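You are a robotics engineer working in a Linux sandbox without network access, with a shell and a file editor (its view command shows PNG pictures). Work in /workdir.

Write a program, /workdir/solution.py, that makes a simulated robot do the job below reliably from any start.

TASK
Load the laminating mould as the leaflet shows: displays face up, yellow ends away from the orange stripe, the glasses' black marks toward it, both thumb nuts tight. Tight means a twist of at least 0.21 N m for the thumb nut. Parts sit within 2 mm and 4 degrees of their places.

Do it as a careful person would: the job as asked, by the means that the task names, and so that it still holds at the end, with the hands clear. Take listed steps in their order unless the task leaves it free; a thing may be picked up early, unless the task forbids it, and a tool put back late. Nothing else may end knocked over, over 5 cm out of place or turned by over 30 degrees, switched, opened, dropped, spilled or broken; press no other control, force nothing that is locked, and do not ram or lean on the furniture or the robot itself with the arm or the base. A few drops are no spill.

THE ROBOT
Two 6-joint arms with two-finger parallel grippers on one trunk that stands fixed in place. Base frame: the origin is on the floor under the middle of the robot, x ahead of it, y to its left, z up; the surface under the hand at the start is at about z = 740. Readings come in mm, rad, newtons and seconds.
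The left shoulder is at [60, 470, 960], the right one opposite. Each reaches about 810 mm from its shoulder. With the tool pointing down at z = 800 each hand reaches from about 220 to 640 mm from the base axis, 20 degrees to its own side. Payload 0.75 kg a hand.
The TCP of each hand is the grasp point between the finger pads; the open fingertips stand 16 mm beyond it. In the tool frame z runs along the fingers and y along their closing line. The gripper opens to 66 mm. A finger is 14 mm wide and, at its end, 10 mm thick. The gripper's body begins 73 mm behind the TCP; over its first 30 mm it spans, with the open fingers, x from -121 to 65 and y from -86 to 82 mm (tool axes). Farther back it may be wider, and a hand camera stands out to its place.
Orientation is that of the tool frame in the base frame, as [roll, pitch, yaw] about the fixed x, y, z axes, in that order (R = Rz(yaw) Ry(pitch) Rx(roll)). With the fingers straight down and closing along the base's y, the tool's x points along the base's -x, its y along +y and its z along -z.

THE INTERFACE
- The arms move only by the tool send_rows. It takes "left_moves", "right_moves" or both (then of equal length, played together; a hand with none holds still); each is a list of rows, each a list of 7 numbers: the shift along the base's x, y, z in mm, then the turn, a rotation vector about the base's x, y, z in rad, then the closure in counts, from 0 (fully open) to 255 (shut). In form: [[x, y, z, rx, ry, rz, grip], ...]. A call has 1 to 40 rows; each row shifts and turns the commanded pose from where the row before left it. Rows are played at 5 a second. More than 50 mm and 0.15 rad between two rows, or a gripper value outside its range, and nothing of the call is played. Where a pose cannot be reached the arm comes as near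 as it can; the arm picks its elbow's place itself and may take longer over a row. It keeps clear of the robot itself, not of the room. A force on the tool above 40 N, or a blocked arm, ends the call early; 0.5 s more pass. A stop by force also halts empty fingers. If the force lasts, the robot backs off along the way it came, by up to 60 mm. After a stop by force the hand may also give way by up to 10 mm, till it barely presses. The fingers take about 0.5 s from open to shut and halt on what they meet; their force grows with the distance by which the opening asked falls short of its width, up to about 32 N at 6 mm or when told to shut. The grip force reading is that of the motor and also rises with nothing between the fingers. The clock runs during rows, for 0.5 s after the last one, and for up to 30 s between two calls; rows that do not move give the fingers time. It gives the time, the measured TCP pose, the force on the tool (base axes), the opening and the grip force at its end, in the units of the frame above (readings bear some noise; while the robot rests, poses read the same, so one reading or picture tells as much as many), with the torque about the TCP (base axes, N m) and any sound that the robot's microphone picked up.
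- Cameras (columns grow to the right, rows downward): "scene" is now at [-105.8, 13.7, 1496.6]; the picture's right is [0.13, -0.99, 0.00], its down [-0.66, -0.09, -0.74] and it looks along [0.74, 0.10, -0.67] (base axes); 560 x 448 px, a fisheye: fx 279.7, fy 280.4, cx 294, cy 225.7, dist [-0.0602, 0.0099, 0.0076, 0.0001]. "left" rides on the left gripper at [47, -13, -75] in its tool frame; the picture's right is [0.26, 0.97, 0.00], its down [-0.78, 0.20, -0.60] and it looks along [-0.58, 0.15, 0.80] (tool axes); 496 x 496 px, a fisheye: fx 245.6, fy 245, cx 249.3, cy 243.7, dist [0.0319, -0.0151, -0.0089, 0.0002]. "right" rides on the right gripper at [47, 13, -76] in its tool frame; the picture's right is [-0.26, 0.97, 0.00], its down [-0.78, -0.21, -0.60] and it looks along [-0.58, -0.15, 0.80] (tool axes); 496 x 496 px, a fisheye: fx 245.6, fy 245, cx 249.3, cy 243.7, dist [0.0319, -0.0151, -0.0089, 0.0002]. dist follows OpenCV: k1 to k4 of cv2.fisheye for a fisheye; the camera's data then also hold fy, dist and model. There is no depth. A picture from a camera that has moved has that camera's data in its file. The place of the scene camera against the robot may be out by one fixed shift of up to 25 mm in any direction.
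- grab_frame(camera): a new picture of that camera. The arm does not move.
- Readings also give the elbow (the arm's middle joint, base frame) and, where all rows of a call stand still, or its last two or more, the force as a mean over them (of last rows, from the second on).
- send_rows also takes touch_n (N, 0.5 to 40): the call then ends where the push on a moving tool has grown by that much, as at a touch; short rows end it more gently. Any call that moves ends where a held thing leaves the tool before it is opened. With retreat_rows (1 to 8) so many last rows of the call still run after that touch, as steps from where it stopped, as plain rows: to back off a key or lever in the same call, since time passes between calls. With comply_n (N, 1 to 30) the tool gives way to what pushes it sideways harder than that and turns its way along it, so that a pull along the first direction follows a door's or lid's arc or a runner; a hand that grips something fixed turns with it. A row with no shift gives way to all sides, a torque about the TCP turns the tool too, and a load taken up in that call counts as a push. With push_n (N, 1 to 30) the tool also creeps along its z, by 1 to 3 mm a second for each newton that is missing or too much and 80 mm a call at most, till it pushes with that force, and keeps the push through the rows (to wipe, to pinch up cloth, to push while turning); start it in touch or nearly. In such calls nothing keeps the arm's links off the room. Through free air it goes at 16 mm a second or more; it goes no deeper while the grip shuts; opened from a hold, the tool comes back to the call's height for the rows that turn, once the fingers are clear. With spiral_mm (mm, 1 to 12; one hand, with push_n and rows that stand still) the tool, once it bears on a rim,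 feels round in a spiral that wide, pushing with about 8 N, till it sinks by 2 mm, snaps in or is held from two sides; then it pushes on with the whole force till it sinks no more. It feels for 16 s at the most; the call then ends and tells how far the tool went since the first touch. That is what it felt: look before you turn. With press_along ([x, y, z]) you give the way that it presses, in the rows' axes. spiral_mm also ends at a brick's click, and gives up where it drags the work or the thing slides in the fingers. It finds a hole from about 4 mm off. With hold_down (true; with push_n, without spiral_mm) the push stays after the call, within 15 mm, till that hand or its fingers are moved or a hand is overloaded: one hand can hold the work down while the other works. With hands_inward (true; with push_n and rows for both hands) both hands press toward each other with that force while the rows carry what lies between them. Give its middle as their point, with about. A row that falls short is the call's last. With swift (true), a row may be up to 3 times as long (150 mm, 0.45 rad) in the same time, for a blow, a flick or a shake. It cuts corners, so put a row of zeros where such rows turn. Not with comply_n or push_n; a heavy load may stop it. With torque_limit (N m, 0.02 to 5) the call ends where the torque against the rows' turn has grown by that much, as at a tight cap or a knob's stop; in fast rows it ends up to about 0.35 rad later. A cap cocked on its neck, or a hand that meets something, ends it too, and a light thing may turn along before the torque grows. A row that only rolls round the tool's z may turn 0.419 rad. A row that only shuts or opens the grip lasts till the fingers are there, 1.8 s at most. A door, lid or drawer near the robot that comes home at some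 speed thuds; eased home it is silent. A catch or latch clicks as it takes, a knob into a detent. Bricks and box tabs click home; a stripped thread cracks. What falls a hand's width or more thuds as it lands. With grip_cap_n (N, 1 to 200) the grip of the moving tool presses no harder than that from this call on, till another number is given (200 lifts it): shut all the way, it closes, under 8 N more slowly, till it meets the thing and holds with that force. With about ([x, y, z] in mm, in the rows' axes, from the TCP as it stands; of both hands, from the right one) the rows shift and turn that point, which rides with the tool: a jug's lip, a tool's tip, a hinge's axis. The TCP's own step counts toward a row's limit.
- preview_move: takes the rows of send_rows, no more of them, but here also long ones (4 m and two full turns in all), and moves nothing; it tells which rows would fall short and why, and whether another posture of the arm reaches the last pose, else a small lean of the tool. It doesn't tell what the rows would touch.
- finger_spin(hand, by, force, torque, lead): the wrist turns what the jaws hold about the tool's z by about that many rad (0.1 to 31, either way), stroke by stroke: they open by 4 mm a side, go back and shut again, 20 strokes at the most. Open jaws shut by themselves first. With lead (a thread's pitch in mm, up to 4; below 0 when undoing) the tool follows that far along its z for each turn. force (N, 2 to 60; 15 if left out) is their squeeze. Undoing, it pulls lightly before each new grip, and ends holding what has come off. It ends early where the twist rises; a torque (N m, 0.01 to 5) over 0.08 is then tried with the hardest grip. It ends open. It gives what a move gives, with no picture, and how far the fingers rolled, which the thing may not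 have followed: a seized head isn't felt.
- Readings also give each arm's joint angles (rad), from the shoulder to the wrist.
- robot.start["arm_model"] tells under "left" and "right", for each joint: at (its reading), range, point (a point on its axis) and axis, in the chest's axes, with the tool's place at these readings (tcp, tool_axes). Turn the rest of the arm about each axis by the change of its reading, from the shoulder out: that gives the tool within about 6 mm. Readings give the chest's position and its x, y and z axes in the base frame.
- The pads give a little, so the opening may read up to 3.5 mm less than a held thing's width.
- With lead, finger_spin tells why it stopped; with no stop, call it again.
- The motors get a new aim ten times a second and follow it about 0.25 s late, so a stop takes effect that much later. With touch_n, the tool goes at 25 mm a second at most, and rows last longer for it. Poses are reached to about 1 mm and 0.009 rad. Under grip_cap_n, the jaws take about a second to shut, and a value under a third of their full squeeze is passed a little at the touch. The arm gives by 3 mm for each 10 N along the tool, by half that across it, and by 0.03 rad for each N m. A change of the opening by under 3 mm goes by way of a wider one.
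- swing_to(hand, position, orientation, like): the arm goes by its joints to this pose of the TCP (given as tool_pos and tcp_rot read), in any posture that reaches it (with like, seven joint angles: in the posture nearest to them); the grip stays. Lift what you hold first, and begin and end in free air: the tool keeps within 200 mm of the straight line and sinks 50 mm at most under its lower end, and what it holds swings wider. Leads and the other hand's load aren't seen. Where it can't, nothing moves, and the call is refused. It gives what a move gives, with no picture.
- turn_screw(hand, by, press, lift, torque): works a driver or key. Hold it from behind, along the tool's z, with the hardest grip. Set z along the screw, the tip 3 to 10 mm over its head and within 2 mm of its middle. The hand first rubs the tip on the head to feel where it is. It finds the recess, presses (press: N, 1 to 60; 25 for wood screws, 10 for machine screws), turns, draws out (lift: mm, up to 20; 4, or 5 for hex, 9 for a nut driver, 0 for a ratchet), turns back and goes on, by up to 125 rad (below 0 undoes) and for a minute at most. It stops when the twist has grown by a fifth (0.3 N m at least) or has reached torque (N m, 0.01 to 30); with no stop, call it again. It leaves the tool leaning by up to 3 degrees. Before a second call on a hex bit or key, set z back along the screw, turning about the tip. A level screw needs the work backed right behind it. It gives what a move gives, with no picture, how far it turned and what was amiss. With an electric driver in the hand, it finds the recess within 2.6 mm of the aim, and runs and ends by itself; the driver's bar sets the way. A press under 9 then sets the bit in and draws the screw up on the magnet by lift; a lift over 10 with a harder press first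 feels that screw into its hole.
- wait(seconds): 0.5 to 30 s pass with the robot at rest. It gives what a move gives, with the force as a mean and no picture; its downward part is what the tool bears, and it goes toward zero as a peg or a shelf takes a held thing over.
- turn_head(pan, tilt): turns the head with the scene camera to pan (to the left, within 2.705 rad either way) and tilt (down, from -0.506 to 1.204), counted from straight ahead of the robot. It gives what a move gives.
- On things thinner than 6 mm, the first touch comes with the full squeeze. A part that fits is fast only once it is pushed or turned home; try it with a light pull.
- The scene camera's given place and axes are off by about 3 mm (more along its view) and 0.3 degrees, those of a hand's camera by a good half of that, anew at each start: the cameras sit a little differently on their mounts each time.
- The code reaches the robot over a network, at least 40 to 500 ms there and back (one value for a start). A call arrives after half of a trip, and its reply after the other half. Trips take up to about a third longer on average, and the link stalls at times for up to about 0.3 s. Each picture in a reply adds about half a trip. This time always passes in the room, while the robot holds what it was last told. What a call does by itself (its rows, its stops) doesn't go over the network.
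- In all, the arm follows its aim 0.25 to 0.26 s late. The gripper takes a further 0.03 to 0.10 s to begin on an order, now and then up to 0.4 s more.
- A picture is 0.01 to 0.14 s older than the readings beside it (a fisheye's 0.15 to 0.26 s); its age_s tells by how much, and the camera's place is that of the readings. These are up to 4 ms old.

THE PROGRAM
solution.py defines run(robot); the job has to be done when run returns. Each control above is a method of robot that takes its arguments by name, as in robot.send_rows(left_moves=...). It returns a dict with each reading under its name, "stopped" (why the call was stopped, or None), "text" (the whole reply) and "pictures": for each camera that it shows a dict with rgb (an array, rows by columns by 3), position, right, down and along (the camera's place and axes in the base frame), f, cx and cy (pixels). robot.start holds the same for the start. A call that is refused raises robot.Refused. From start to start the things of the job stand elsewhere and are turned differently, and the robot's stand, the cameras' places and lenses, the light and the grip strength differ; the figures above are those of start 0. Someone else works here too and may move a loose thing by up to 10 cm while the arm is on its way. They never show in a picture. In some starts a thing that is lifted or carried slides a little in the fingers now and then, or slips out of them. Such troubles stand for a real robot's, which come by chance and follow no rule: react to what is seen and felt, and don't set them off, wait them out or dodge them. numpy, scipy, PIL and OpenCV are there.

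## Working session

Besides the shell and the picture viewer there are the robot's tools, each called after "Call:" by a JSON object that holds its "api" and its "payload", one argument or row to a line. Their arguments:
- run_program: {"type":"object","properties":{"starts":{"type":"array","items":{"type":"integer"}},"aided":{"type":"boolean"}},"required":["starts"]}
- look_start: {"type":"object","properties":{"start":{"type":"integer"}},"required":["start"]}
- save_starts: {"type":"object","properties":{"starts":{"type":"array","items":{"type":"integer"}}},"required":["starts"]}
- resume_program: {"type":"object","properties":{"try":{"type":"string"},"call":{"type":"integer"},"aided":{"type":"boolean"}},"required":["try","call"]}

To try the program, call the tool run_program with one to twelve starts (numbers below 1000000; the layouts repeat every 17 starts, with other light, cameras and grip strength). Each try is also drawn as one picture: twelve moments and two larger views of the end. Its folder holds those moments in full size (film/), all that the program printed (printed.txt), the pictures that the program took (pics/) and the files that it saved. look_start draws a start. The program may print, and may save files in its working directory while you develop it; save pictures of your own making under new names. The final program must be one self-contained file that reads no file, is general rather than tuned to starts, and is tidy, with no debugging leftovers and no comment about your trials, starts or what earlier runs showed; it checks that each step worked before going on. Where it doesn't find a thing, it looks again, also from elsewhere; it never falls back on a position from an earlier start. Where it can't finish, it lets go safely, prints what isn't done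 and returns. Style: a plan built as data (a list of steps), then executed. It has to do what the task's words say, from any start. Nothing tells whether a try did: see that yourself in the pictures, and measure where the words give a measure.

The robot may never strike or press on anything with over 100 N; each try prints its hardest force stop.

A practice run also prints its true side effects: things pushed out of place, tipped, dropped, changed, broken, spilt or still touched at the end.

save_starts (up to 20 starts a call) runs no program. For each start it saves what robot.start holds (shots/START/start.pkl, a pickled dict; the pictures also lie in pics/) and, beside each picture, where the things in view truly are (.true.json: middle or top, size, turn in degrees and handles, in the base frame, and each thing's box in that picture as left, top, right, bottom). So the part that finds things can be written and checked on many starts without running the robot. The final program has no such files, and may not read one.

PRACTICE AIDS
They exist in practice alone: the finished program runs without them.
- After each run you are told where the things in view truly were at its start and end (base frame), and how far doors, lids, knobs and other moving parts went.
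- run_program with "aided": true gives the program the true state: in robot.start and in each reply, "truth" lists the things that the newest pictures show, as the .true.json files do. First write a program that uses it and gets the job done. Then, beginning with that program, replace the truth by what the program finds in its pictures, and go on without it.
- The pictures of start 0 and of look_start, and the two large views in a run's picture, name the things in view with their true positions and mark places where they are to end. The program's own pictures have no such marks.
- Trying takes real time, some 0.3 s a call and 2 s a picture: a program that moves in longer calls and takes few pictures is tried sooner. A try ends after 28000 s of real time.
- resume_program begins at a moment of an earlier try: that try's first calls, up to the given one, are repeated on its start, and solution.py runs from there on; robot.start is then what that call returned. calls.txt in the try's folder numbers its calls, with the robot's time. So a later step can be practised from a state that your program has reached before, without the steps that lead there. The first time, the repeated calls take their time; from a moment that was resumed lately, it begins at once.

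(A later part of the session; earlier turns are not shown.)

```bash
cd /workdir && cat src/10_math* src/20_solids* src/25_parts*
```

```text
import copy
import functools
import itertools
from dataclasses import dataclass, field

import cv2
import numpy as np
from scipy.optimize import linear_sum_assignment
from scipy.spatial.transform import Rotation

TABLE, OPEN = 740.0, 66.0
LOW, HIGH = np.array([240.0, -520.0]), np.array([760.0, 560.0])     # corners of the table's working part
BACK = np.array([600.0, -900.0]), np.array([900.0, 600.0])          # those of the part where the leaflets stand
HANDS = ("left", "right")
DOWN = np.diag([-1.0, 1.0, -1.0])


# ---------------------------------------------------------------- rigid motions

def rot(v):
    return cv2.Rodrigues(np.array(v, float))[0]


def rotvec(R):
    return Rotation.from_matrix(R).as_rotvec()


def pose(R=None, p=(0, 0, 0)):
    T = np.eye(4)
    if R is not None:
        T[:3, :3] = R
    T[:3, 3] = p
    return T


def shift(x=0.0, y=0.0, z=0.0):
    return pose(None, (x, y, z))


def flat(x, y, z, yaw=0.0):
    return pose(rot((0, 0, yaw)), (x, y, z))


def inv(T):
    return pose(T[:3, :3].T, -T[:3, :3].T @ T[:3, 3])


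def apply(T, points):
    return np.asarray(points, float) @ T[:3, :3].T + T[:3, 3]


def nudge(d):
    """The pose made of the shift d[:3] and the turn d[3:]."""
    return pose(rot(d[3:]), d[:3])


def between(A, B):
    """The d for which A @ nudge(d) is B."""
    D = inv(A) @ B
    return np.r_[D[:3, 3], rotvec(D[:3, :3])]


def adjoint(T):
    """Carries a small nudge of the frame T over to the frame in which T is given."""
    R = T[:3, :3]
    return np.block([[R, np.cross(T[:3, 3], R.T).T], [np.zeros((3, 3)), R]])


def yaw_of(T):
    return np.arctan2(T[1, 0], T[0, 0])


def tilt_of(T):
    return np.arccos(np.clip(T[2, 2], -1, 1))


def wrap(angle):
    return (angle + np.pi) % (2 * np.pi) - np.pi


def unit(v):
    return v / np.maximum(np.linalg.norm(v, axis=-1, keepdims=True), 1e-9)


def norm(v):
    return np.linalg.norm(v, axis=-1)


def spread(mm, degrees):
    """Covariance of a pose from its standard deviations."""
    return np.diag(np.r_[np.ones(3) * mm, np.radians(np.ones(3) * degrees)] ** 2)


# ---------------------------------------------------------------- solid models

# What rises from outside to inside at an edge: any colour, or one mix of red, green and blue.
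ANY, RED, BLUE, YELLOW, LIGHT, DARK = range(6)
MIXES = np.array([[0, 0, 0], [1, -1, 0], [-1.5, 0, 1.5], [0.75, 0.75, -1.5], [0.2, 0.3, 0.5], [-0.33, -0.33, -0.33]], np.float32)


def rect(x0, x1, y0, y1):
    return np.array([[x0, y0], [x1, y0], [x1, y1], [x0, y1]], float)


def disc(x, y, radius, sides=16):
    a = np.arange(sides) * 2 * np.pi / sides
    return np.c_[x + radius * np.cos(a), y + radius * np.sin(a)]


def rounded(hx, hy, radius, steps=4, x=0.0, y=0.0):
    """Outline of a rectangle with round corners, anticlockwise."""
    points = []
    for k, (sx, sy) in enumerate(((1, 1), (-1, 1), (-1, -1), (1, -1))):
        for a in (k + np.arange(steps + 1) / steps) * np.pi / 2:
            points.append([x + sx * (hx - radius) + radius * np.cos(a),
                           y + sy * (hy - radius) + radius * np.sin(a)])
    return np.array(points)


def at_height(outline, z):
    return np.c_[outline, np.full(len(outline), float(z))]


class Solid:
    """A convex body between two outlines. Its edges are (from, to, normal, normal, outline only, cue)."""

    def __init__(self, low, z0, z1, high=None, edges="top side foot", cue=ANY):
        a, b = at_height(low, z0), at_height(low if high is None else high, z1)
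        a2, b2 = np.roll(a, -1, 0), np.roll(b, -1, 0)
        sides = unit(np.cross(b2 - a, b - a2))
        sides *= np.sign(((a - np.r_[a, b].mean(0)) * sides).sum(1))[:, None]
        up = np.array([0, 0, 1.0])
        self.points = np.r_[a, b]
        normals = np.r_[sides, [up, -up]]
        self.planes = np.c_[normals, (self.points @ normals.T).max(0)]
        self.edges = []
        for i, n in enumerate(sides):
            if "top" in edges or "rim" in edges:
                self.edges.append((b[i], b2[i], up, n, "rim" in edges, cue))
            if "foot" in edges:
                self.edges.append((a[i], a2[i], -up, n, False, cue))
            if "side" in edges:
                self.edges.append((a[i], b[i], sides[i - 1], n, sides[i - 1] @ n > 0.6, cue))


def drawn(outline, z, cue=ANY, sides=None):
    """Edges of a mark on a level face."""
    p, up = at_height(outline, z), np.array([0, 0, 1.0])
    return [(p[i], p[(i + 1) % len(p)], up, up, False, cue) for i in sides or range(len(p))]


class Shape:
    """Solids and marks, with sample points along their edges."""

    def __init__(self, solids, marks=(), step=2.0, counts=None):
        self.solids = solids
        self.planes = np.vstack([s.planes for s in solids])
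        self.starts = np.cumsum([0] + [len(s.planes) for s in solids[:-1]])
        self.corners = np.vstack([s.points for s in solids])
        self.centre = (self.corners.min(0) + self.corners.max(0)) / 2
        self.radius = norm(self.corners - self.centre).max()
        edges = [e for s in solids for e in s.edges] + list(marks)
        if not edges:
            return
        a, b, n1, n2, outline = (np.array([e[k] for e in edges]) for k in range(5))
        self.counts = np.ceil(norm(b - a) / step).astype(int) if counts is None else counts
        self.edge = np.repeat(np.arange(len(edges)), self.counts)
        t = np.concatenate([(np.arange(n) + 0.5) / n for n in self.counts])
        i = self.edge
        self.points = a[i] + t[:, None] * (b - a)[i]
        self.along = unit(b - a)[i]
        self.length = (norm(b - a) / self.counts)[i]
        self.n1, self.n2, self.outline = n1[i], n2[i], outline[i]
        self.cue = np.array([e[5] for e in edges])[i]
        self.marked = (self.n1 * self.n2).sum(1) > 0.9999
        self.outward = unit(np.where(self.marked[:, None], np.cross(self.along, self.n1), self.n1 + self.n2))
        into1, into2 = np.cross(self.along, self.n1), np.cross(self.along, self.n2)
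        into1 *= -np.sign((into1 * self.n2).sum(1))[:, None]
        into2 *= -np.sign((into2 * self.n1).sum(1))[:, None]
        covered = [self.depth(self.points + 0.2 * (n + into)) > 0 for n, into in ((self.n1, into1), (self.n2, into2))]
        beyond = [self.depth(self.points - 0.2 * (n + into)) > 0 for n, into in ((self.n1, into1), (self.n2, into2))]
        standing = self.depth(self.points + 0.2 * self.outward) > 0
        seam = (covered[0] & beyond[1] | covered[1] & beyond[0]) & ~standing
        self.real = self.marked | ~(seam | covered[0] & covered[1])
        self.hollow = standing & ~self.marked

    def depth(self, points):
        """How far each point lies inside the body (negative outside)."""
        out = points @ self.planes[:, :3].T - self.planes[:, 3]
        return -np.maximum.reduceat(out, self.starts, axis=1).min(1)

    def hides(self, eye, points, margin=-0.1):
        """Whether the body, grown by the margin, lies between the eye and each point."""
        room = self.planes[:, 3] + margin - self.planes[:, :3] @ eye
        slope = (points - eye) @ self.planes[:, :3].T
        t = room / np.where(np.abs(slope) < 1e-9, 1e-9, slope)
        enter = np.maximum.reduceat(np.where(slope < 0, t, 0), self.starts, axis=1)
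        leave = np.minimum.reduceat(np.where(slope >= 0, t, 1), self.starts, axis=1)
        return (enter < np.minimum(leave, 1)).any(1)

    def visible(self, eye):
        """Indices of the edge samples that face the eye and that the body itself does not hide."""
        sight = unit(eye - self.points)
        f1, f2 = (sight * self.n1).sum(1), (sight * self.n2).sum(1)
        facing = np.where(self.hollow, (f1 > 0) | (f2 > 0), np.where(self.outline, f1 * f2 < 0, (f1 > 0) | (f2 > 0)))
        i = np.flatnonzero(self.real & facing)
        return i[~self.hides(eye, self.points[i])]


# ---------------------------------------------------------------- the parts (mm; z = 0 is the underside)

# The mould's x runs along its long side, its y toward the orange stripe.
DECK, BED, BAY, PIN_Y, STUD_X, THREAD = 14.0, 24.0, 48.0, 70.35, 104.0, 49.0


def mould_shape():
    solids = [Solid(rect(-119, 119, -84.2, 84.2), 3.3, DECK, cue=BLUE)]
    for side in (-1, 1):
        x = side * BAY
        solids.append(Solid(rect(x - 24.9, x + 24.9, -55.9, 55.9), DECK, BED))
        solids.append(Solid(disc(side * STUD_X, 0, 3.95), DECK, 52.5, edges="rim side foot"))
        for pin in itertools.product((x - 22, x + 22), (-PIN_Y, PIN_Y)):
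            solids.append(Solid(disc(*pin, 2.95, 12), DECK, 22.5, edges="side foot"))
            solids.append(Solid(disc(*pin, 2.95, 12), 22.5, 26.5, disc(*pin, 1.2, 12), edges="side rim"))
    return Shape(solids, drawn(rect(-119, 119, 79, 84.2), DECK, YELLOW, [0]))


def guide_shape():
    """The origin lies between the two holes; the arms point along y."""
    solids = [Solid(rect(-37, 37, -7, 7.2), 0, 18.6, cue=LIGHT),
              Solid(rect(-29.4, 29.4, 2.8, 7.2), 18.6, 21.6, rect(-29.4, 29.4, 2.8, 3.55))]
    for side in (-1, 1):
        arm, ridge = (rect(*sorted((side * inner, side * 37)), 7.2, 21.1) for inner in (29.4, 31.8))
        solids += [Solid(arm, 0, 18.6, cue=LIGHT), Solid(arm, 18.6, 21.7, ridge, cue=LIGHT)]
    return Shape(solids, drawn(disc(-22, 0, 3.43), 18.6, DARK) + drawn(disc(22, 0, 3.43), 18.6, DARK), step=1.5)


def plate_shape():
    solids = [Solid(rect(-118, 118, -62, 62), 6, 12, cue=BLUE, edges="top side"),
              Solid(rounded(9.7, 31.8, 2, 2), 12, 37.8, edges="rim foot", cue=DARK)]
    solids += [Solid(rect(x - 27, x + 27, -54, 54), 0, 6, edges="") for x in (-BAY, BAY)]
    return Shape(solids, drawn(disc(-STUD_X, 0, 4.84), 12) + drawn(disc(STUD_X, 0, 4.84), 12))


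def nut_shape():
    solids = [Solid(disc(0, 0, 15, 12), 4.7, 16, cue=YELLOW), Solid(disc(0, 0, 8, 12), 0, 4.7, edges="")]
    return Shape(solids, drawn(disc(0, 0, 4.5, 12), 16, DARK), step=1.5)


def rest_shape():
    ribs = [Solid(rect(x - 16.5, x + 16.5, -45, 45), 3.5, 11) for x in 88.5 * (np.arange(6) - 2.5)]
    return Shape([Solid(rect(-258, 258, -55, 55), 0, 3.5, cue=BLUE, edges="top")] + ribs, step=3.0)


def pad_shape():
    return Shape([Solid(SHEET, 0, 4, edges="rim foot", cue=RED)], step=1.5)


def display_shape():
    """The yellow end lies toward -y."""
    marks = drawn(rounded(28, 62.3, 5.3), 2, DARK) + drawn(rect(-15.3, 15.3, -62.4, -54.8), 2, YELLOW)
    return Shape([Solid(SHEET, 0, 2, edges="")], marks + drawn(disc(0, 55.5, 2.1, 8), 2, LIGHT), step=1.5)


def glass_shape():
    """The black mark lies toward +y."""
    marks = drawn(rect(-25.6, 25.6, -50.3, 50.5), 1, DARK) + drawn(rect(-6.7, 6.7, 55.6, 58), 1, DARK)
    return Shape([Solid(SHEET, 0, 1, edges="rim", cue=LIGHT)], marks, step=1.5)


def board_shape():
    """A leaflet board. Its foot runs along x and it leans back toward y."""
    foot = rect(-211, 211, 0, 2)
    return Shape([Solid(foot, 2, 265, foot + [0, 147], edges="top side")], drawn(foot, 2, LIGHT, [0]), step=5.0)


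def swatch(x, y, z, cue, contrast, beside):
    """A mark that tells one end from the other: points on it, points beside it, and how they differ."""
    on = np.array([[u, y, z] for u in x])
    return on, on + beside, MIXES[cue] / contrast


@dataclass(eq=False)
class Kind:
    name: str
    shape: Shape
    count: int
    level: float            # the height of the edges by which it is found
    turned: tuple           # the range of turns in which it has to be sought
    mark: tuple = None      # what tells one end from the other

    @property
    def height(self):
        return self.shape.corners[:, 2].max()

    @property
    def big(self):
        return self.shape.radius > 100

    def tracked(self):
        """The shape by which a thing is followed once it is found. A white one may be darker than what is behind it."""
        shape = copy.copy(self.shape)
        shape.cue = np.where((shape.cue == LIGHT) & (self is GUIDE), ANY, shape.cue)
        return shape


SHEET, ANY_WAY, EITHER_WAY = rounded(29, 63, 6.4), (0, 2 * np.pi), (0, np.pi)
BOARD = Kind("leaflet", board_shape(), 2, 2.0, (-1.9, -1.25))
REST = Kind("sheet rest", rest_shape(), 1, 7.0, EITHER_WAY)
MOULD = Kind("mould", mould_shape(), 1, DECK, ANY_WAY, swatch(range(-110, 111, 20), 81.6, DECK, RED, 20, (0, -12, 0)))
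GUIDE = Kind("end guide", guide_shape(), 4, 18.6, ANY_WAY)
PAD = Kind("pad", pad_shape(), 2, 4.0, EITHER_WAY)
DISPLAY = Kind("display", display_shape(), 2, 2.0, ANY_WAY, swatch(range(-12, 13, 4), -58.6, 2, YELLOW, 60, (0, 9, 0)))
GLASS = Kind("glass", glass_shape(), 2, 1.0, EITHER_WAY, swatch(range(-4, 5, 2), 56.8, 1, DARK, 50, (14, 0, 0)))
PLATE = Kind("press plate", plate_shape(), 1, 12.0, EITHER_WAY)
NUT = Kind("thumb nut", nut_shape(), 2, 16.0, (0, np.pi / 6))
SHEETS = (PAD, DISPLAY, GLASS)
HALF_TURN = flat(0, 0, 0, np.pi)
```

```bash
cd /workdir && cat src/30_view* src/32_fingers* src/35_fit* src/37_find*
```

```text
# ---------------------------------------------------------------- pictures

class Image:
    """Colours, and where they show the table and not the robot."""

    def __init__(self, rgb, clear):
        self.rgb, self.clear, self.known_ridges = rgb, clear, {}

    @property
    @functools.lru_cache(24)
    def smooth(self):
        return cv2.GaussianBlur(self.rgb.astype(np.float32), (0, 0), 0.6)

    def sample(self, pixels):
        grid = pixels.reshape(len(pixels), -1, 2).astype(np.float32)
        return cv2.remap(self.smooth, grid, None, cv2.INTER_LINEAR).reshape(pixels.shape[:-1] + (3,))

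    def shows(self, pixels):
        h, w = self.clear.shape
        ij = np.rint(pixels).astype(int)
        return self.clear[np.clip(ij[..., 1], 0, h - 1), np.clip(ij[..., 0], 0, w - 1)] > 0

    def ridges(self, cue):
        """The pixels that lie on edges, with their strength and their inward direction."""
        if cue not in self.known_ridges:
            gx, gy = (cv2.Sobel(self.smooth, cv2.CV_32F, a, b) / 8 for a, b in ((1, 0), (0, 1)))
            if cue == ANY:
                xx, yy, xy = ((a * b) @ np.full(3, 1 / 3, np.float32) for a, b in ((gx, gx), (gy, gy), (gx, gy)))
                size, angle = np.sqrt(xx + yy), 0.5 * np.arctan2(2 * xy, xx - yy)
            else:
                gx, gy = gx @ MIXES[cue], gy @ MIXES[cue]
                size, angle = np.hypot(gx, gy), np.arctan2(gy, gx)
            x, y = np.meshgrid(*(np.arange(n, dtype=np.float32) for n in size.shape[::-1]))
            ridge = (self.clear > 0) & (size > 1.2)
            for s in (1, -1):
                ridge &= size >= cv2.remap(size, x + s * np.cos(angle), y + s * np.sin(angle), cv2.INTER_LINEAR)
            self.known_ridges[cue] = np.c_[x[ridge], y[ridge]], size[ridge] ** 2 / (size[ridge] ** 2 + 4.0 ** 2), angle[ridge]
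        return self.known_ridges[cue]

    def edge_maps(self, cue, corner, size, cell=1):
        """For each of 16 inward directions, how near each cell of a window lies to an edge of that direction (0 to 255)."""
        pixels, strength, angle = self.ridges(cue)
        cells = np.rint((pixels - corner) / cell).astype(int)
        inside = ((cells >= 0) & (cells < size)).all(1)
        (x, y), strength, angle = cells[inside].T, strength[inside], angle[inside] * 8 / np.pi
        count = 8 if cue == ANY else 16
        layers = np.zeros((count, size[1], size[0]), np.float32)
        for k in np.rint(angle) + np.array([[-1], [0], [1]]):
            np.add.at(layers, (k.astype(int) % count, y, x), np.float32(strength * np.clip(2.2 - 1.57 * np.abs(angle - k), 0, 1)))
        maps = [cv2.convertScaleAbs(cv2.GaussianBlur(layer, (7, 7), 1.3), alpha=830 / cell) for layer in layers]
        return np.array(maps * (16 // count))


class View(Image):
    """One picture, with its lens. T is the camera's pose as read; camera() gives it as believed."""

    def __init__(self, picture, camera=None):
        rgb = np.asarray(picture["rgb"])
        super().__init__(rgb, np.zeros(rgb.shape[:2], np.uint8))
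        self.camera = camera
        self.f = np.array([picture["f"], picture["fy"]], float)
        self.c = np.array([picture["cx"], picture["cy"]], float)
        self.k = np.array(picture["dist"], float)
        axes = np.array([picture["right"], picture["down"], picture["along"]]).T
        self.T = pose(Rotation.from_matrix(axes).as_matrix(), picture["position"])
        lit = cv2.convexHull(cv2.findNonZero(cv2.medianBlur((rgb.max(2) > 40).astype(np.uint8), 5)))
        cv2.circle(self.clear, tuple(int(v) for v in self.c), int(norm(lit[:, 0] - self.c).max()) - 4, 1, -1)
        self.clear[:3] = self.clear[-3:] = self.clear[:, :3] = self.clear[:, -3:] = 0

    def bend(self, angle):
        a = angle * angle
        return angle * (1 + a * (self.k[0] + a * (self.k[1] + a * (self.k[2] + a * self.k[3]))))

    def project(self, points):
        """Pixels of points that are given in the camera's frame."""
        r = np.maximum(np.hypot(points[..., 0], points[..., 1]), 1e-9)
        scale = self.bend(np.minimum(np.arctan2(r, points[..., 2]), 1.45)) / r
        return points[..., :2] * scale[..., None] * self.f + self.c

    def locate(self, points):
        """Pixels of points that are given in the base frame."""
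        return self.project(apply(inv(self.camera()[0]), points))

    def worth(self, points):
        """How well the picture shows each point: 0 if not at all or at a slant, more the nearer it is."""
        sights = points - self.camera()[0][:3, 3]
        return self.shows(self.locate(points)) * np.clip((-unit(sights)[:, 2] - 0.5) / 0.3, 0, 1) * 250 / norm(sights)

    def from_above(self, low, high, z, cell):
        """The level z between two corners as seen from above: columns run along x, rows along y."""
        x, y = np.meshgrid(np.arange(low[0], high[0], cell), np.arange(low[1], high[1], cell))
        pixels = self.locate(np.dstack([x, y, np.full_like(x, z)]))
        clear = cv2.erode(self.shows(pixels).astype(np.uint8), np.ones((3, 3), np.uint8))
        return Image(cv2.remap(self.rgb, pixels.astype(np.float32), None, cv2.INTER_LINEAR), clear)

    def shadows(self, things, low, size, z, cell):
        """Where things appear in such a view from above."""
        mask, eye = np.zeros(size, np.uint8), self.camera()[0][:3, 3]
        for thing in things:
            sights = apply(thing.T, thing.shape.corners) - eye
            shadow = (eye + sights * (z - eye[2]) / np.minimum(sights[:, 2:], -20))[:, :2]
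            cv2.fillConvexPoly(mask, cv2.convexHull(np.rint((shadow - low) / cell).astype(np.int32)), 1)
        return cv2.dilate(mask, np.ones((3, 3), np.uint8)) > 0

# ---------------------------------------------------------------- the gripper

# One finger in the tool frame, y counted outward from its half of the opening.
TIP_FRONT, TIP_BACK = np.array([9.3, 0.5, 18.1]), np.array([-0.7, 0.1, 17.0])
ROOT_BACK, RIDGE_FRONT = np.array([-26.2, 7.1, -53.6]), np.array([17.4, 20.8, -24.8])
FINGER_PARTS = [
    np.array([TIP_FRONT, TIP_BACK, TIP_FRONT + [0, 1, 0], TIP_BACK + [0, 1.5, 0], RIDGE_FRONT, ROOT_BACK,
              [18, 4, -25], [19, 26, -34], [19, 5, -54], [19, 28, -54], [-25, 28, -54], [-25, 7, -58]]),
    np.array([[19 + 10.5 * np.cos(a), y, -47 + 10.5 * np.sin(a)] for a in np.arange(12) * np.pi / 6 for y in (6, 28)]),
    np.array(list(itertools.product((-20, 19.5), (6.5, 31), (-73, -52))), float),
]


def on_finger(points, side, gap):
    return points * [1, side, 1] + [0, side * gap / 2, 0]


def mask_gripper(view, eye, gap):
    """Takes the gripper out of a hand camera's picture; eye is the camera's pose in the tool frame."""
    covered = np.zeros_like(view.clear)
    for part in FINGER_PARTS:
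        pairs = np.array(list(itertools.combinations(part, 2)))
        for side in (1, -1):
            cloud = pairs[:, :1] + np.linspace(0, 1, 7)[:, None] * (pairs[:, 1:] - pairs[:, :1])
            pixels = view.project(apply(inv(eye), on_finger(cloud.reshape(-1, 3), side, gap)))
            cv2.fillConvexPoly(covered, cv2.convexHull(np.rint(pixels).astype(np.int32)), 1)
    a = np.linspace(0.5, 1.5, 40) * np.pi
    rail = view.project(np.c_[np.cos(a), np.sin(a), np.full(40, 0.05)] @ eye[:3, :3])
    cv2.fillPoly(covered, [np.rint(np.r_[rail, rail[::-1] + [0, 900]]).astype(np.int32)], 1)
    view.clear[cv2.dilate(covered, np.ones((9, 9), np.uint8)) > 0] = 0


def finger_lines(gap):
    """The sharp edges of both fingers, as a shape in the tool frame."""
    marks = []
    for side in (1, -1):
        for a, b, t0, t1 in ((TIP_FRONT, TIP_BACK, 0.2, 0.8), (TIP_BACK, ROOT_BACK, 0.03, 0.9), (TIP_FRONT, RIDGE_FRONT, 0.05, 0.75)):
            ends = on_finger(np.array([a + t0 * (b - a), a + t1 * (b - a)]), side, gap)
            facing = unit(np.array([47, 0, -75]) - ends[0])
            marks.append((*ends, facing, facing, False, ANY))
    return Shape([Solid(rect(-1, 1, -1, 1), -300, -299, edges="")], marks, step=1.0)


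# ---------------------------------------------------------------- fitting a shape to a picture

def unhidden(view, points, blockers):
    """Which of the points, given in the camera's frame, the picture shows."""
    keep = view.shows(view.project(points))
    for body, place, margin, beyond in blockers:
        back = inv(place)
        keep[keep] = ~body.hides(back[:3, 3], apply(back, points[keep] * (1 + beyond)), margin)
    return keep


class Edges:
    """The edge samples of a shape as they should appear, for its pose T in the camera's frame."""

    def __init__(self, view, shape, T, blockers=(), most=700):
        eye = inv(T)[:3, 3]
        i = shape.visible(eye)
        points = apply(T, shape.points[i])
        pixels = view.project(points)
        pick = np.flatnonzero(unhidden(view, points, blockers))
        stride = max(1.0, len(pick) / most)
        pick = pick[(np.arange(int(len(pick) / stride)) * stride).astype(int)]
        self.index = i = i[pick]
        self.pixels, points = pixels[pick], points[pick]
        moved = np.stack([view.project(points + 0.01 * axis) - self.pixels for axis in T[:3, :3].T], 2) / 0.01
        self.flow = np.concatenate([moved, np.cross(shape.points[i][:, None], moved)], 2)
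        along = np.einsum("nij,nj->ni", moved, shape.along[i])
        self.weight = np.minimum(norm(along) * shape.length[i] * stride, 8.0)
        self.along = unit(along)
        self.inward = self.along[:, ::-1] * [1, -1]
        outward = np.einsum("nij,nj->ni", moved, shape.outward[i])
        self.inward *= np.where((outward * self.inward).sum(1) > 0, -1, 1)[:, None]
        self.J = np.einsum("ni,nij->nj", self.inward, self.flow)
        sight = eye - shape.points[i]
        outline = (sight * shape.n1[i]).sum(1) * (sight * shape.n2[i]).sum(1) < 0
        self.cue = np.where(outline | shape.marked[i], shape.cue[i], ANY)

    def find(self, view, reach):
        """Offset and contrast of the likeliest edge of the picture across each sample."""
        s = np.arange(-reach - 0.75, reach + 0.76, 0.25)
        line = self.pixels[:, None] + s[:, None] * self.inward[:, None]
        profile = sum(view.sample(line + k * self.along[:, None]) for k in (-1, 0, 1)) / 3
        step, s = profile[:, 4:] - profile[:, :-4], s[3:-3]
        size = np.where(self.cue[:, None] == ANY, norm(step) / 1.73, np.einsum("nkc,nc->nk", step, MIXES[self.cue]))
        a, b, c = size[:, :-2], size[:, 1:-1], size[:, 2:]
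        rank = np.where((b >= a) & (b > c) & (b > 1.5), np.sqrt(np.abs(b)) * np.exp(-(s / reach) ** 2), 0)
        best = np.arange(len(rank)), rank.argmax(1)
        a, b, c = a[best], b[best], c[best]
        offset = s[best[1]] + 0.25 * np.clip(0.5 * (a - c) / np.minimum(a - 2 * b + c, -1e-6), -1, 1)
        return offset, np.where(rank[best] > 0, b, 0)


@dataclass
class Fit:
    T: np.ndarray           # pose in the camera's frame
    info: np.ndarray        # inverse covariance that the picture alone gives
    length: float           # of the edges that should be seen, in pixels
    support: float          # of those that were found
    cost: float             # squared distance from the prior, in standard deviations

    @property
    def share(self):
        return self.support / self.length


def search(view, shape, T, cov, blockers, keep=3):
    """The few poses near T at which the shape's edges lie best on those of the picture."""
    e = Edges(view, shape, T, blockers, most=220)
    if len(e.index) < 8:
        return []
    random = np.random.default_rng(0)
    stiffness = e.J.T @ e.J / len(e.J)
    wander = np.sqrt(np.trace(stiffness @ cov))
    if wander < 1.0:
        return [T]
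    prior = np.linalg.inv(cov)
    facing = np.rint(np.arctan2(e.inward[:, 1], e.inward[:, 0]) * 8 / np.pi).astype(int) % 16
    weight = e.weight / e.weight.sum() / 255
    flow = e.flow.astype(np.float32)
    corner = np.maximum(e.pixels.min(0) - 3 * wander - 6, -1).round()
    span = np.minimum(e.pixels.max(0) + 3 * wander + 6, view.clear.shape[::-1]) - corner

    @functools.cache
    def maps(cue, cell):
        return view.edge_maps(cue, corner, (span / cell).astype(int) + 2, cell)

    def score(d, blur):
        d, cell = d.astype(np.float32), round(blur / 1.3)
        x, y = (np.clip((e.pixels[:, k] - corner[k] + d @ flow[:, k].T) / cell + 0.5, 0, span[k] / cell + 1).astype(int) for k in (0, 1))
        total = -0.004 * ((d @ prior) * d).sum(1)
        for cue in np.unique(e.cue):
            k = e.cue == cue
            total += maps(cue, cell)[facing[k], y[:, k], x[:, k]] @ weight[k]
        return total

    def distinct(d, blur, count):
        d = d[np.argsort(-score(d, blur))[:400]]
        chosen = []
        while len(d) and len(chosen) < count:
            chosen.append(d[0])
            d = d[(((d - d[0]) @ stiffness) * (d - d[0])).sum(1) > (0.6 * blur) ** 2]
        return np.array(chosen)

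    blurs = [b for b in (5.0, 2.5, 1.3) if b < max(wander, 1.4)]
    d = random.standard_normal((int(np.clip(300 * wander, 600, 4000)), 6)) @ np.linalg.cholesky(cov).T * 1.2
    d[0] = 0
    for blur, count in zip(blurs, (24, 12, 8)[-len(blurs):]):
        d = distinct(d, blur, count)
        for size in (1.0, 0.7, 0.5, 0.35):
            steps = np.linalg.cholesky(np.linalg.inv(prior + 6 * stiffness / (size * 1.5 * blur) ** 2))
            tries = d[:, None] + random.standard_normal((len(d), 40, 6)) @ steps.T
            tries[:, 0] = d
            d = tries[np.arange(len(d)), score(tries.reshape(-1, 6), blur).reshape(len(d), -1).argmax(1)]
    return [T @ nudge(x) for x in distinct(d, 1.3, keep)]


def refine(view, shape, T, start, cov, blockers):
    """Draws the pose from start onto the nearest edges; T and cov are the prior."""
    prior, now = np.linalg.inv(cov), start
    for reach in (4.0, 3.0, 2.0, 1.5):
        e = Edges(view, shape, now, blockers)
        if len(e.index) < 8:
            return None
        offset, contrast = e.find(view, reach)
        strength = contrast ** 2 / (contrast ** 2 + 5.0 ** 2)
        trust = e.weight / (3.0 + e.weight.sum() / 150) / 0.3 ** 2
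        d, back = np.zeros(6), between(now, T)
        for _ in range(4):
            close = 1 / (1 + ((offset - e.J @ d) / (0.3 * reach)) ** 2)
            w = strength * close * trust
            info = e.J.T @ (e.J * w[:, None])
            d = np.linalg.solve(info + prior, e.J.T @ (w * offset) + prior @ back)
        now = now @ nudge(d)
    found = (strength * np.exp(-((offset - e.J @ d) / 1.0) ** 2) * e.weight).sum()
    back = between(T, now)
    return Fit(now, info, e.weight.sum(), found, back @ prior @ back)


def fit(view, shape, T, cov, blockers=()):
    """The best pose of the shape near T, or None where too little of it is in the picture."""
    fits = [refine(view, shape, T, start, cov, blockers) for start in search(view, shape, T, cov, blockers)]
    return max((f for f in fits if f), key=lambda f: f.share - 0.003 * f.cost, default=None)


# ---------------------------------------------------------------- finding shapes anywhere on the table

@functools.cache
def stencil(kind):
    """Samples of the edges that a thing shows from above: places, inward directions and cues."""
    shape = kind.shape
    i = shape.visible(np.array([0, 0, 1e4]))
    i = i[(np.abs(shape.points[i, 2] - kind.level) < 4.5) & (np.abs(shape.along[i, 2]) < 0.1)]
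    i = i if kind.big else i[shape.cue[i] != ANY]
    run = np.cumsum(shape.length[i])
    i = i[np.searchsorted(run, (np.arange(90) + 0.5) * run[-1] / 90)]
    return shape.points[i, :2], np.arctan2(-shape.outward[i, 1], -shape.outward[i, 0]), shape.cue[i]


def candidates(view, kind, low, high, known):
    """The poses between two corners at which a thing may lie in the picture, each with a score.
    Big things are sought in the head's pictures, small ones in those of the hands."""
    points, inward, cues = stencil(kind)
    floor, cell = TABLE + 8 * (kind in SHEETS), 3.5 if kind.big else 1.5 if kind.shape.radius < 50 else 2.0
    cells = lattice(np.arange(low[0], high[0] + 19, 20), np.arange(low[1], high[1] + 19, 20), (floor,))
    cells = cells[view.worth(cells) > (0 if kind.big else 0.35)]
    if len(cells) < 2 or kind.big != (view.T[2, 3] > TABLE + 550):
        return []
    low, high = cells.min(0)[:2] - 10, cells.max(0)[:2] + 10
    rim = int(norm(points).max() / cell) + 2
    plan = view.from_above(low - rim * cell, high + rim * cell, floor + kind.level, cell)
    window = low - rim * cell, plan.clear.shape, floor + kind.level, cell
    plan.clear[view.shadows(known, *window)] = 0
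    under = view.shadows([thing for thing in known if thing.kind in SHEETS and kind in SHEETS], *window) * np.uint8(70)
    maps = {cue: np.maximum(plan.edge_maps(cue, 0, under.shape[::-1]), under) for cue in set(cues)}
    height, width = np.array(plan.clear.shape) - 2 * rim
    best, yaws = np.zeros((height, width), np.uint16), np.zeros((height, width))
    for yaw in np.arange(*kind.turned, min(2.4 / rim, 0.17)):
        total = np.zeros_like(best)
        cells = np.rint(points @ turns(2, yaw)[:2, :2].T / cell).astype(int) + rim
        for (x, y), k, cue in zip(cells, np.rint((inward + yaw) * 8 / np.pi).astype(int) % 16, cues):
            total += maps[cue][k, y:y + height, x:x + width]
        yaws[total > best] = yaw
        np.maximum(best, total, out=best)
    rows, columns = np.nonzero((best == cv2.dilate(best, np.ones((7, 7), np.uint8))) & (best > 0.15 * 255 * len(points)))
    found = [(best[r, c] / 255 / len(points), flat(*(low + cell * np.array([c, r])), floor, yaws[r, c])) for r, c in zip(rows, columns)]
    return sorted(found, key=lambda f: -f[0])[:kind.count + 3 + 10 * under.any()]


def facing(view, kind, T, blockers=()):
    """From 2, if the thing's mark is at the end where the pose T has it, to -2, if it is at the other."""
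    on, beside, mix = kind.mark
    verdict = 0.0
    for sign, end in ((1, T), (-1, T @ HALF_TURN)):
        a, b = apply(end, on), apply(end, beside)
        keep = unhidden(view, a, blockers) & unhidden(view, b, blockers)
        if keep.sum() >= 3:
            near = np.array([view.project(apply(end, on[keep] + [0, y, 0])) for y in (-1.2, 0, 1.2)])
            contrast = np.median((view.sample(near) @ mix).max(0) - view.sample(view.project(b[keep])) @ mix)
            verdict += sign * np.clip(2 * contrast - 1, -1, 1)
    return verdict
```

```bash
cd /workdir && cat src/40_linkage* src/45_belief* src/50_arm*
```

```text
# ---------------------------------------------------------------- the arms' geometry

def turns(axis, angles):
    """Rotation matrices about one base axis, for an array of angles."""
    i, j = (axis + 1) % 3, (axis + 2) % 3
    R = np.zeros(np.shape(angles) + (3, 3))
    R[..., axis, axis] = 1
    R[..., i, i] = R[..., j, j] = np.cos(angles)
    R[..., j, i] = np.sin(angles)
    R[..., i, j] = -R[..., j, i]
    return R


def poses(R, p):
    T = np.zeros(np.shape(R)[:-2] + (4, 4))
    T[..., :3, :3], T[..., :3, 3], T[..., 3, 3] = R, p, 1
    return T


class Linkage:
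    """Waist, shoulder, elbow and a wrist whose three axes meet. Works on arrays of postures."""

    def __init__(self, model, chest):
        self.used = [i for i, (low, high) in enumerate(model["range"]) if high > low]
        self.low, self.high = np.array(model["range"])[self.used].T
        _, shoulder, elbow, _, wrist, _ = np.array(model["point"])[self.used]
        self.shoulder = shoulder + chest
        self.upper, self.fore, self.hand = norm(elbow - shoulder), norm(wrist - elbow), norm(model["tcp"] - wrist)
        self.signs = np.where([1, 0, 0, 1, 0, 1], -np.sign(model["axis"][0][2]), 1)
        q = self.angles(model["at"])
        heading = rot((0, 0, q[0])) @ (elbow - shoulder)
        self.crook = np.arctan2(heading[0], heading[2]) - q[1]

    def angles(self, readings):
        """The readings, counted alike for both arms."""
        return np.array(readings)[self.used] * self.signs

    def chain(self, q):
        """The tool's pose, and a point on each joint's axis with that axis."""
        q = np.moveaxis(q, -1, 0)
        waist = turns(2, -q[0])
        fore = waist @ turns(1, q[1] + q[2])
        rolled = fore @ turns(2, -q[3])
        R = rolled @ turns(1, q[4]) @ turns(2, -q[5])
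        elbow = self.shoulder + self.upper * (waist @ turns(1, q[1] + self.crook))[..., 2]
        wrist = elbow + self.fore * fore[..., 2]
        shoulder = np.broadcast_to(self.shoulder, wrist.shape)
        points = np.stack([shoulder, shoulder, elbow, wrist, wrist, wrist], -2)
        axes = np.stack([-waist[..., 2], waist[..., 1], waist[..., 1], -fore[..., 2], rolled[..., 1], -R[..., 2]], -2)
        return poses(R, wrist + self.hand * R[..., 2]), points, axes

    def tool(self, q):
        return self.chain(q)[0]

    def jacobian(self, q):
        """How the tool is nudged, in its own frame, by each joint."""
        T, points, axes = self.chain(q)
        return np.r_[T[:3, :3].T @ np.cross(axes, T[:3, 3] - points).T, T[:3, :3].T @ axes.T]

    def weight(self, q):
        """Roughly the torque (N m) of the arm's own weight on each joint."""
        T, points, axes = self.chain(q)
        shoulder, elbow, wrist = points[..., 1, :], points[..., 2, :], points[..., 3, :]
        masses = ((2, (shoulder + elbow) / 2, 0.8), (3, (elbow + wrist) / 2, 0.7), (6, wrist + 90 * T[..., :3, 2], 0.8))
        torque = np.zeros(np.shape(q))
        for joints, centre, kg in masses:
            moment = np.cross(centre[..., None, :] - points, [0, 0, -0.00981 * kg])
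            torque[..., :joints] += (moment * axes).sum(-1)[..., :joints]
        return torque

    def solve(self, T):
        """Joint angles for tool poses, with the elbow up and the wrist bent down."""
        d = T[..., :3, 3] - self.hand * T[..., :3, 2] - self.shoulder
        span = norm(d)
        bend = np.arccos(np.clip((span ** 2 - self.upper ** 2 - self.fore ** 2) / (2 * self.upper * self.fore), -1, 1))
        lift = np.arctan2(self.fore * np.sin(bend), self.upper + self.fore * np.cos(bend))
        upper = np.arctan2(norm(d[..., :2]), d[..., 2]) - lift
        waist = -np.arctan2(d[..., 1], d[..., 0])
        W = np.swapaxes(turns(2, -waist) @ turns(1, upper + bend), -1, -2) @ T[..., :3, :3]
        return np.stack([waist, upper - self.crook, bend + self.crook, -np.arctan2(W[..., 1, 2], W[..., 0, 2]),
                         np.arccos(np.clip(W[..., 2, 2], -1, 1)), -np.arctan2(W[..., 2, 1], -W[..., 2, 0])], -1)

    def room(self, q):
        """How far (rad) a posture stays from the joints' ends, the straight elbow and the straight wrist."""
        low = np.maximum(self.low + 0.03, [-2, -2, self.crook + 0.15, -2.2, 0.2, -4])
        high = np.minimum(self.high - [0.03, 0.012, 0.3, 0.03, 0.05, 0.03], [2, 4, 4, 2.2, 4, 4])
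        return np.minimum(q - low, high - q).min(-1)

# ---------------------------------------------------------------- what is known, and how well

class Belief:
    """One Gaussian over the errors of the arms and cameras and the poses of the things."""

    def __init__(self):
        self.cov = np.zeros((0, 0))
        self.members = []

    def enrol(self, member, cov):
        member.slot = np.arange(len(cov)) + len(self.cov)
        self.cov = np.pad(self.cov, (0, len(cov)))
        self.members.append(member)
        self.reset(member.slot, cov)

    def reset(self, slot, cov):
        self.cov[slot] = self.cov[:, slot] = 0
        self.loosen(slot, cov)

    def loosen(self, slot, cov):
        self.cov[np.ix_(slot, slot)] += cov

    def step(self, frame, local, slot=None):
        """A frame within a frame. Each is a pose, and how the errors nudge it."""
        J = adjoint(inv(local)) @ frame[1]
        if slot is not None:
            J[:, slot] += np.eye(6)
        return frame[0] @ local, J

    def base(self):
        return np.eye(4), np.zeros((6, len(self.cov)))

    def relative(self, outer, inner):
        """The pose of one frame in another, how the errors nudge it, and its covariance."""
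        (A, Ja), (B, Jb) = outer(), inner()
        T = inv(A) @ B
        H = Jb - adjoint(inv(T)) @ Ja
        return T, H, H @ self.cov @ H.T + spread(0.02, 0.005)

    def learn(self, outer, inner, T, info, noise):
        """Takes in a fit: T is the pose found under this belief widened by noise, info what the picture added."""
        now, H, cov = self.relative(outer, inner)
        T = now @ nudge(cov @ np.linalg.solve(cov + noise, between(now, T)))
        for _ in range(3):
            now, H, cov = self.relative(outer, inner)
            change = self.cov @ H.T @ np.linalg.solve(cov, between(now, T))
            for member in self.members:
                member.correct(change[member.slot])
        link = self.cov @ H.T
        self.cov -= link @ np.linalg.solve(np.eye(6) + info @ (cov + noise), info) @ link.T
        self.cov = (self.cov + self.cov.T) / 2

    def measure(self, outer, inner, T, cov):
        """Takes in that one frame stands at T in the other, give or take cov."""
        now, _, prior = self.relative(outer, inner)
        found = now @ nudge(prior @ np.linalg.solve(prior + cov, between(now, T)))
        self.learn(outer, inner, found, np.linalg.inv(cov), 0)


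class Thing:
    """A thing on the table. Its pose is kept in the frame of what carries it: the table, the mould or a hand."""

    def __init__(self, belief, kind, T, cov):
        self.belief, self.kind, self.shape = belief, kind, kind.tracked
        self.carrier, self.local = None, T
        self.under = []         # the sheets that lie on it
        self.ends = 0.0         # how sure it is which end is which
        self.fresh = False      # whether it was seen from close by since it last moved
        self.misses = 0         # how often a hand has failed to take it
        self.shoves = 0         # how often it was drawn along
        belief.enrol(self, cov)

    def correct(self, d):
        self.local = self.local @ nudge(d)

    def frame(self):
        return self.belief.step(self.carrier.frame() if self.carrier else self.belief.base(), self.local, self.slot)

    @property
    def T(self):
        return self.carrier.T @ self.local if self.carrier else self.local

    def hand_to(self, carrier):
        self.local, H, _ = self.belief.relative(carrier.frame if carrier else self.belief.base, self.frame)
        self.carrier, cov = carrier, self.belief.cov
        cov[self.slot] = H @ cov
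        cov[:, self.slot] = cov @ H.T

    def turn(self, by):
        """Takes the thing's frame to be turned by that much against what it was."""
        self.local, A, cov = self.local @ by, adjoint(inv(by)), self.belief.cov
        cov[self.slot] = A @ cov[self.slot]
        cov[:, self.slot] = cov[:, self.slot] @ A.T

    def loosen(self, mm, degrees):
        """Adds doubt along the thing's axes, or along the tool's if a hand holds it."""
        A = adjoint(inv(self.local)) if isinstance(self.carrier, Arm) else np.eye(6)
        self.belief.loosen(self.slot, A @ spread(mm, degrees) @ A.T)

    def put(self, local, mm, degrees):
        self.local = local
        self.belief.reset(self.slot, spread(mm, degrees))

# ---------------------------------------------------------------- driving an arm

class Servo:
    """Learns how far the command has to lead the joints, for their sag and their friction."""

    def __init__(self, linkage, q):
        self.linkage = linkage
        self.sag = -np.array([0, 3.2, 3.0, 12.0, 10.0, 0]) / 1000
        self.band = np.array([5.3, 12.5, 6.2, 2.6, 2.3, 5.3]) / 1000
        self.aim = self.command(q, 0)
        self.cov = np.diag(np.r_[np.zeros(6), 0.3 * self.sag, 0.2 * self.band + 0.0005] ** 2)
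        self.doubt(4.0)

    def doubt(self, mm):
        self.cov[:6, :6] += spread(mm, mm / 7)

    def command(self, q, ways):
        """The pose to ask for, so that the joints get to q, each moving its way (-1, 0 or 1)."""
        c = np.clip(q + self.sag * self.linkage.weight(q) + self.band * ways, self.linkage.low, self.linkage.high - 0.004)
        return self.linkage.tool(c)

    def learn(self, aim, q, ways):
        """Compares the joints with the command that led them there."""
        weight, c = self.linkage.weight(q), self.linkage.solve(aim)
        axes = np.eye(6)
        axes[:3, :3] = aim[:3, :3].T
        joints = np.linalg.solve(self.linkage.jacobian(c), axes)
        H = np.c_[-joints, np.diag(weight), np.diag(ways)]
        miss = c - q - self.sag * weight - self.band * ways
        noise = np.diag(np.where(ways == 0, self.band + 0.001, 0.0013) ** 2) + joints @ spread(0.6, 0.14) @ joints.T
        if miss @ np.linalg.solve(H @ self.cov @ H.T + noise, miss) > 20:
            self.doubt(3.0)
        gain = self.cov @ H.T @ np.linalg.inv(H @ self.cov @ H.T + noise)
        self.cov -= gain @ H @ self.cov
        d = gain @ miss
        self.aim = pose(self.aim[:3, :3] @ rot(d[3:6]), self.aim[:3, 3] + d[:3])
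        self.sag, self.band = self.sag + d[6:12], np.maximum(self.band + d[12:], 0.001)


class Arm:
    """One arm with its hand and camera. Poses are true ones, postures are readings."""

    PLAY = np.diag((np.array([0.8, 0.8, 1.0, 1.5, 1.5, 1.5]) / 1000) ** 2)

    def __init__(self, robot, hand, belief):
        self.robot, self.hand, self.belief = robot, hand, belief
        start = robot.start
        self.linkage = Linkage(start["arm_model"][hand], np.round(np.array(start["chest position"]), -1))
        self.read(start)
        self.servo = Servo(self.linkage, self.q)
        self.grip, self.load, self.hold = 0, None, None
        side = np.sign(self.linkage.shoulder[1])
        self.parked = self.linkage.solve(pose(rot((0, 0, 0.5 * side)) @ DOWN, self.linkage.shoulder + [210, 130 * side, 60]))
        self.lens = View(start["pictures"][hand])
        self.eye = inv(self.linkage.tool(self.q)) @ self.lens.T
        # The errors: each joint's offset, its play just now, its give under the arm's weight; the camera's mount.
        self.error = np.zeros((3, 6))
        deviations = np.r_[[0.02, 0.02, 0.02, 0.04, 0.04, 0.04], np.zeros(6), [0, 0.001, 0.001, 0.01, 0.01, 0], [1.8, 1.8, 2.5], [0.005] * 3]
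        belief.enrol(self, np.diag(deviations ** 2))
        belief.reset(self.slot[6:12], self.PLAY)
        self.find_fingers(self.lens)
        mask_gripper(self.lens, self.eye, OPEN)

    def correct(self, d):
        self.error += d[:18].reshape(3, 6)
        self.eye = self.eye @ nudge(d[18:])

    def read(self, reply):
        self.q = self.linkage.angles(reply[self.hand + "_joint angles"])
        self.gap = reply[self.hand + "_finger_gap"]
        self.reply = reply

    def bias(self, q):
        return self.error[0] + self.error[2] * self.linkage.weight(q)

    def pose_at(self, q):
        return self.linkage.tool(q + self.bias(q))

    def solve(self, T):
        q = self.linkage.solve(T)
        return q - self.bias(q)

    def frame(self, earlier=None):
        """The tool's frame now, or in an earlier posture."""
        q, play = (self.q, 1) if earlier is None or earlier is self.q else (earlier, 0)
        q = q + self.bias(q) + play * self.error[1]
        J, joints = np.zeros((6, len(self.belief.cov))), self.linkage.jacobian(q)
        J[:, self.slot[:18]] = np.c_[joints, play * joints, joints * self.linkage.weight(q)]
        return self.linkage.tool(q), J

    def camera(self, earlier=None):
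        return self.belief.step(self.frame(earlier), self.eye, self.slot[18:])

    @property
    def T(self):
        return self.frame()[0]

    def load_points(self):
        """The outside of what the hand holds, in the tool frame."""
        return apply(self.load.local, skin(self.load.shape)) if self.load else None

    def find_fingers(self, view):
        """Learns how the camera sits on the hand from the fingers in its picture."""
        T, _, cov = self.belief.relative(self.camera, self.frame)
        found = fit(view, finger_lines(self.gap), T, cov + spread(0.3, 0.3))
        if found and found.share > 0.3:
            self.belief.learn(self.camera, self.frame, found.T, found.info, spread(0.3, 0.3))

    def picture(self):
        view = View(self.robot.grab_frame(camera=self.hand)["pictures"][self.hand], functools.partial(self.camera, self.q))
        mask_gripper(view, self.eye, self.gap)
        return view

    def send(self, aims, grips, **options):
        """Plays commanded poses. Tells whether all of them were played."""
        rows = []
        for aim, grip in zip(aims, grips):
            step = np.r_[aim[:3, 3] - self.servo.aim[:3, 3], rotvec(aim[:3, :3] @ self.servo.aim[:3, :3].T)]
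            parts = int(max(norm(step[:3]) / 49, norm(step[3:]) / 0.148)) + 1
            rows += [[*(step / parts).tolist(), int(grip)]] * parts
            self.servo.aim, self.grip = aim, grip
        for first in range(0, len(rows), 40):
            self.take(self.robot.send_rows(**{self.hand + "_moves": rows[first:first + 40]}, **options))
            if self.reply["stopped"] or "out of reach" in self.reply["text"]:
                self.lose_aim()
                return False
        return True

    def take(self, reply):
        before = self.q
        self.read(reply)
        moved = np.flatnonzero(np.abs(self.q - before) > 0.002)
        self.error[1, moved] = 0
        self.belief.reset(self.slot[6 + moved], self.PLAY[np.ix_(moved, moved)])
        self.servo.doubt(min(1.0, 0.1 + 1.5 * np.abs(self.q - before).max()))

    def lose_aim(self):
        self.servo.aim = self.linkage.tool(self.q)
        self.servo.doubt(6.0)

    def follow(self, path, pace, free=True):
        """Moves through the postures, at pace mm a row at the most and gently at both ends."""
        path = np.vstack([self.q, path])
        tools = self.linkage.tool(path)
        steps = np.maximum(norm(np.diff(tools[:, :3, 3], axis=0)), 330 * norm(np.diff(tools[:, :3, :3], axis=0)).max(1))
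        run = np.r_[0, np.cumsum(steps + 1e-6)]
        marks, stride = [0.0], 0.0
        while marks[-1] < run[-1]:
            stride = min(pace, 2.2 * stride + 6, 0.6 * (run[-1] - marks[-1]) + 1.5)
            marks.append(marks[-1] + stride)
        path = np.array([np.interp(marks, run, joint) for joint in path.T]).T
        recent = path[1:] - path[np.maximum(np.arange(len(path) - 1) - 2, 0)]
        ahead = path[np.minimum(np.arange(1, len(path)) + 2, len(path) - 1)] - path[:-1]
        ways = np.where(np.abs(ahead) > 0.004, np.sign(ahead), np.sign(recent) * (np.abs(recent) > 0.0012))
        aims = list(self.servo.command(path[1:], ways))
        lead = aims[-1]
        aims += [lead, self.servo.command(path[-1], 0)] if free else [lead]
        before = self.q
        played = self.send(aims, [self.grip] * len(aims))
        if played and free:
            self.servo.learn(lead, self.q, ways[-1] * (np.abs(self.q - before) > 0.001))
        return played

    def line(self, T):
        """Postures along the straight way to a pose."""
        start = self.pose_at(self.q)
        d = between(start, T)
        count = int(max(norm(d[:3]) / 5, norm(d[3:]) / 0.03)) + 1
        return self.solve(np.array([start @ nudge(d * (k + 1) / count) for k in range(count)]))

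    def settle(self, T, within=1.0, tries=2):
        """Brings the tool to a pose close by. Gives how far off it stays (mm; height and turn count less)."""
        for attempt in range(tries + 1):
            off = np.hypot(norm((self.T - T)[:3, 3] * [1, 1, 0.25]), 40 * norm(between(self.T, T)[3:]))
            if off < within or attempt == tries:
                return off
            self.follow(self.line(T) - self.error[1], 12)

    def roll(self, angle, step, lead, **options):
        """Turns the hand about its axis, step rad a row, and advances by lead mm for each turn. Tells whether it got there."""
        angles = np.linspace(0, angle, int(angle / step) + 2)[1:]
        aims = [self.servo.aim @ flat(0, 0, lead * a / (2 * np.pi), a) for a in angles]
        return self.send(aims, [self.grip] * len(aims), **options)

    def jaws(self, gap, rows=2, **options):
        grip = round(255 * (1 - np.clip(gap / OPEN, 0, 1)))
        self.send([self.servo.aim] * rows, [grip] * rows, **options)


class Head:
    """The scene camera, whose place is out by one shift."""

    def __init__(self, robot, belief):
        self.robot, self.belief, self.error = robot, belief, np.zeros(6)
        belief.enrol(self, spread(13, 0.3))

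    def correct(self, d):
        self.error += d

    def camera(self, T):
        J = np.zeros((6, len(self.belief.cov)))
        J[:, self.slot] = np.eye(6)
        J[:3, self.slot[:3]] = T[:3, :3].T
        return shift(*self.error[:3]) @ T @ pose(rot(self.error[3:])), J

    def picture(self, pan, tilt):
        self.robot.turn_head(pan=pan, tilt=tilt)
        self.robot.wait(seconds=0.5)
        view = View(self.robot.grab_frame(camera="scene")["pictures"]["scene"])
        view.camera = functools.partial(self.camera, view.T)
        return view
```

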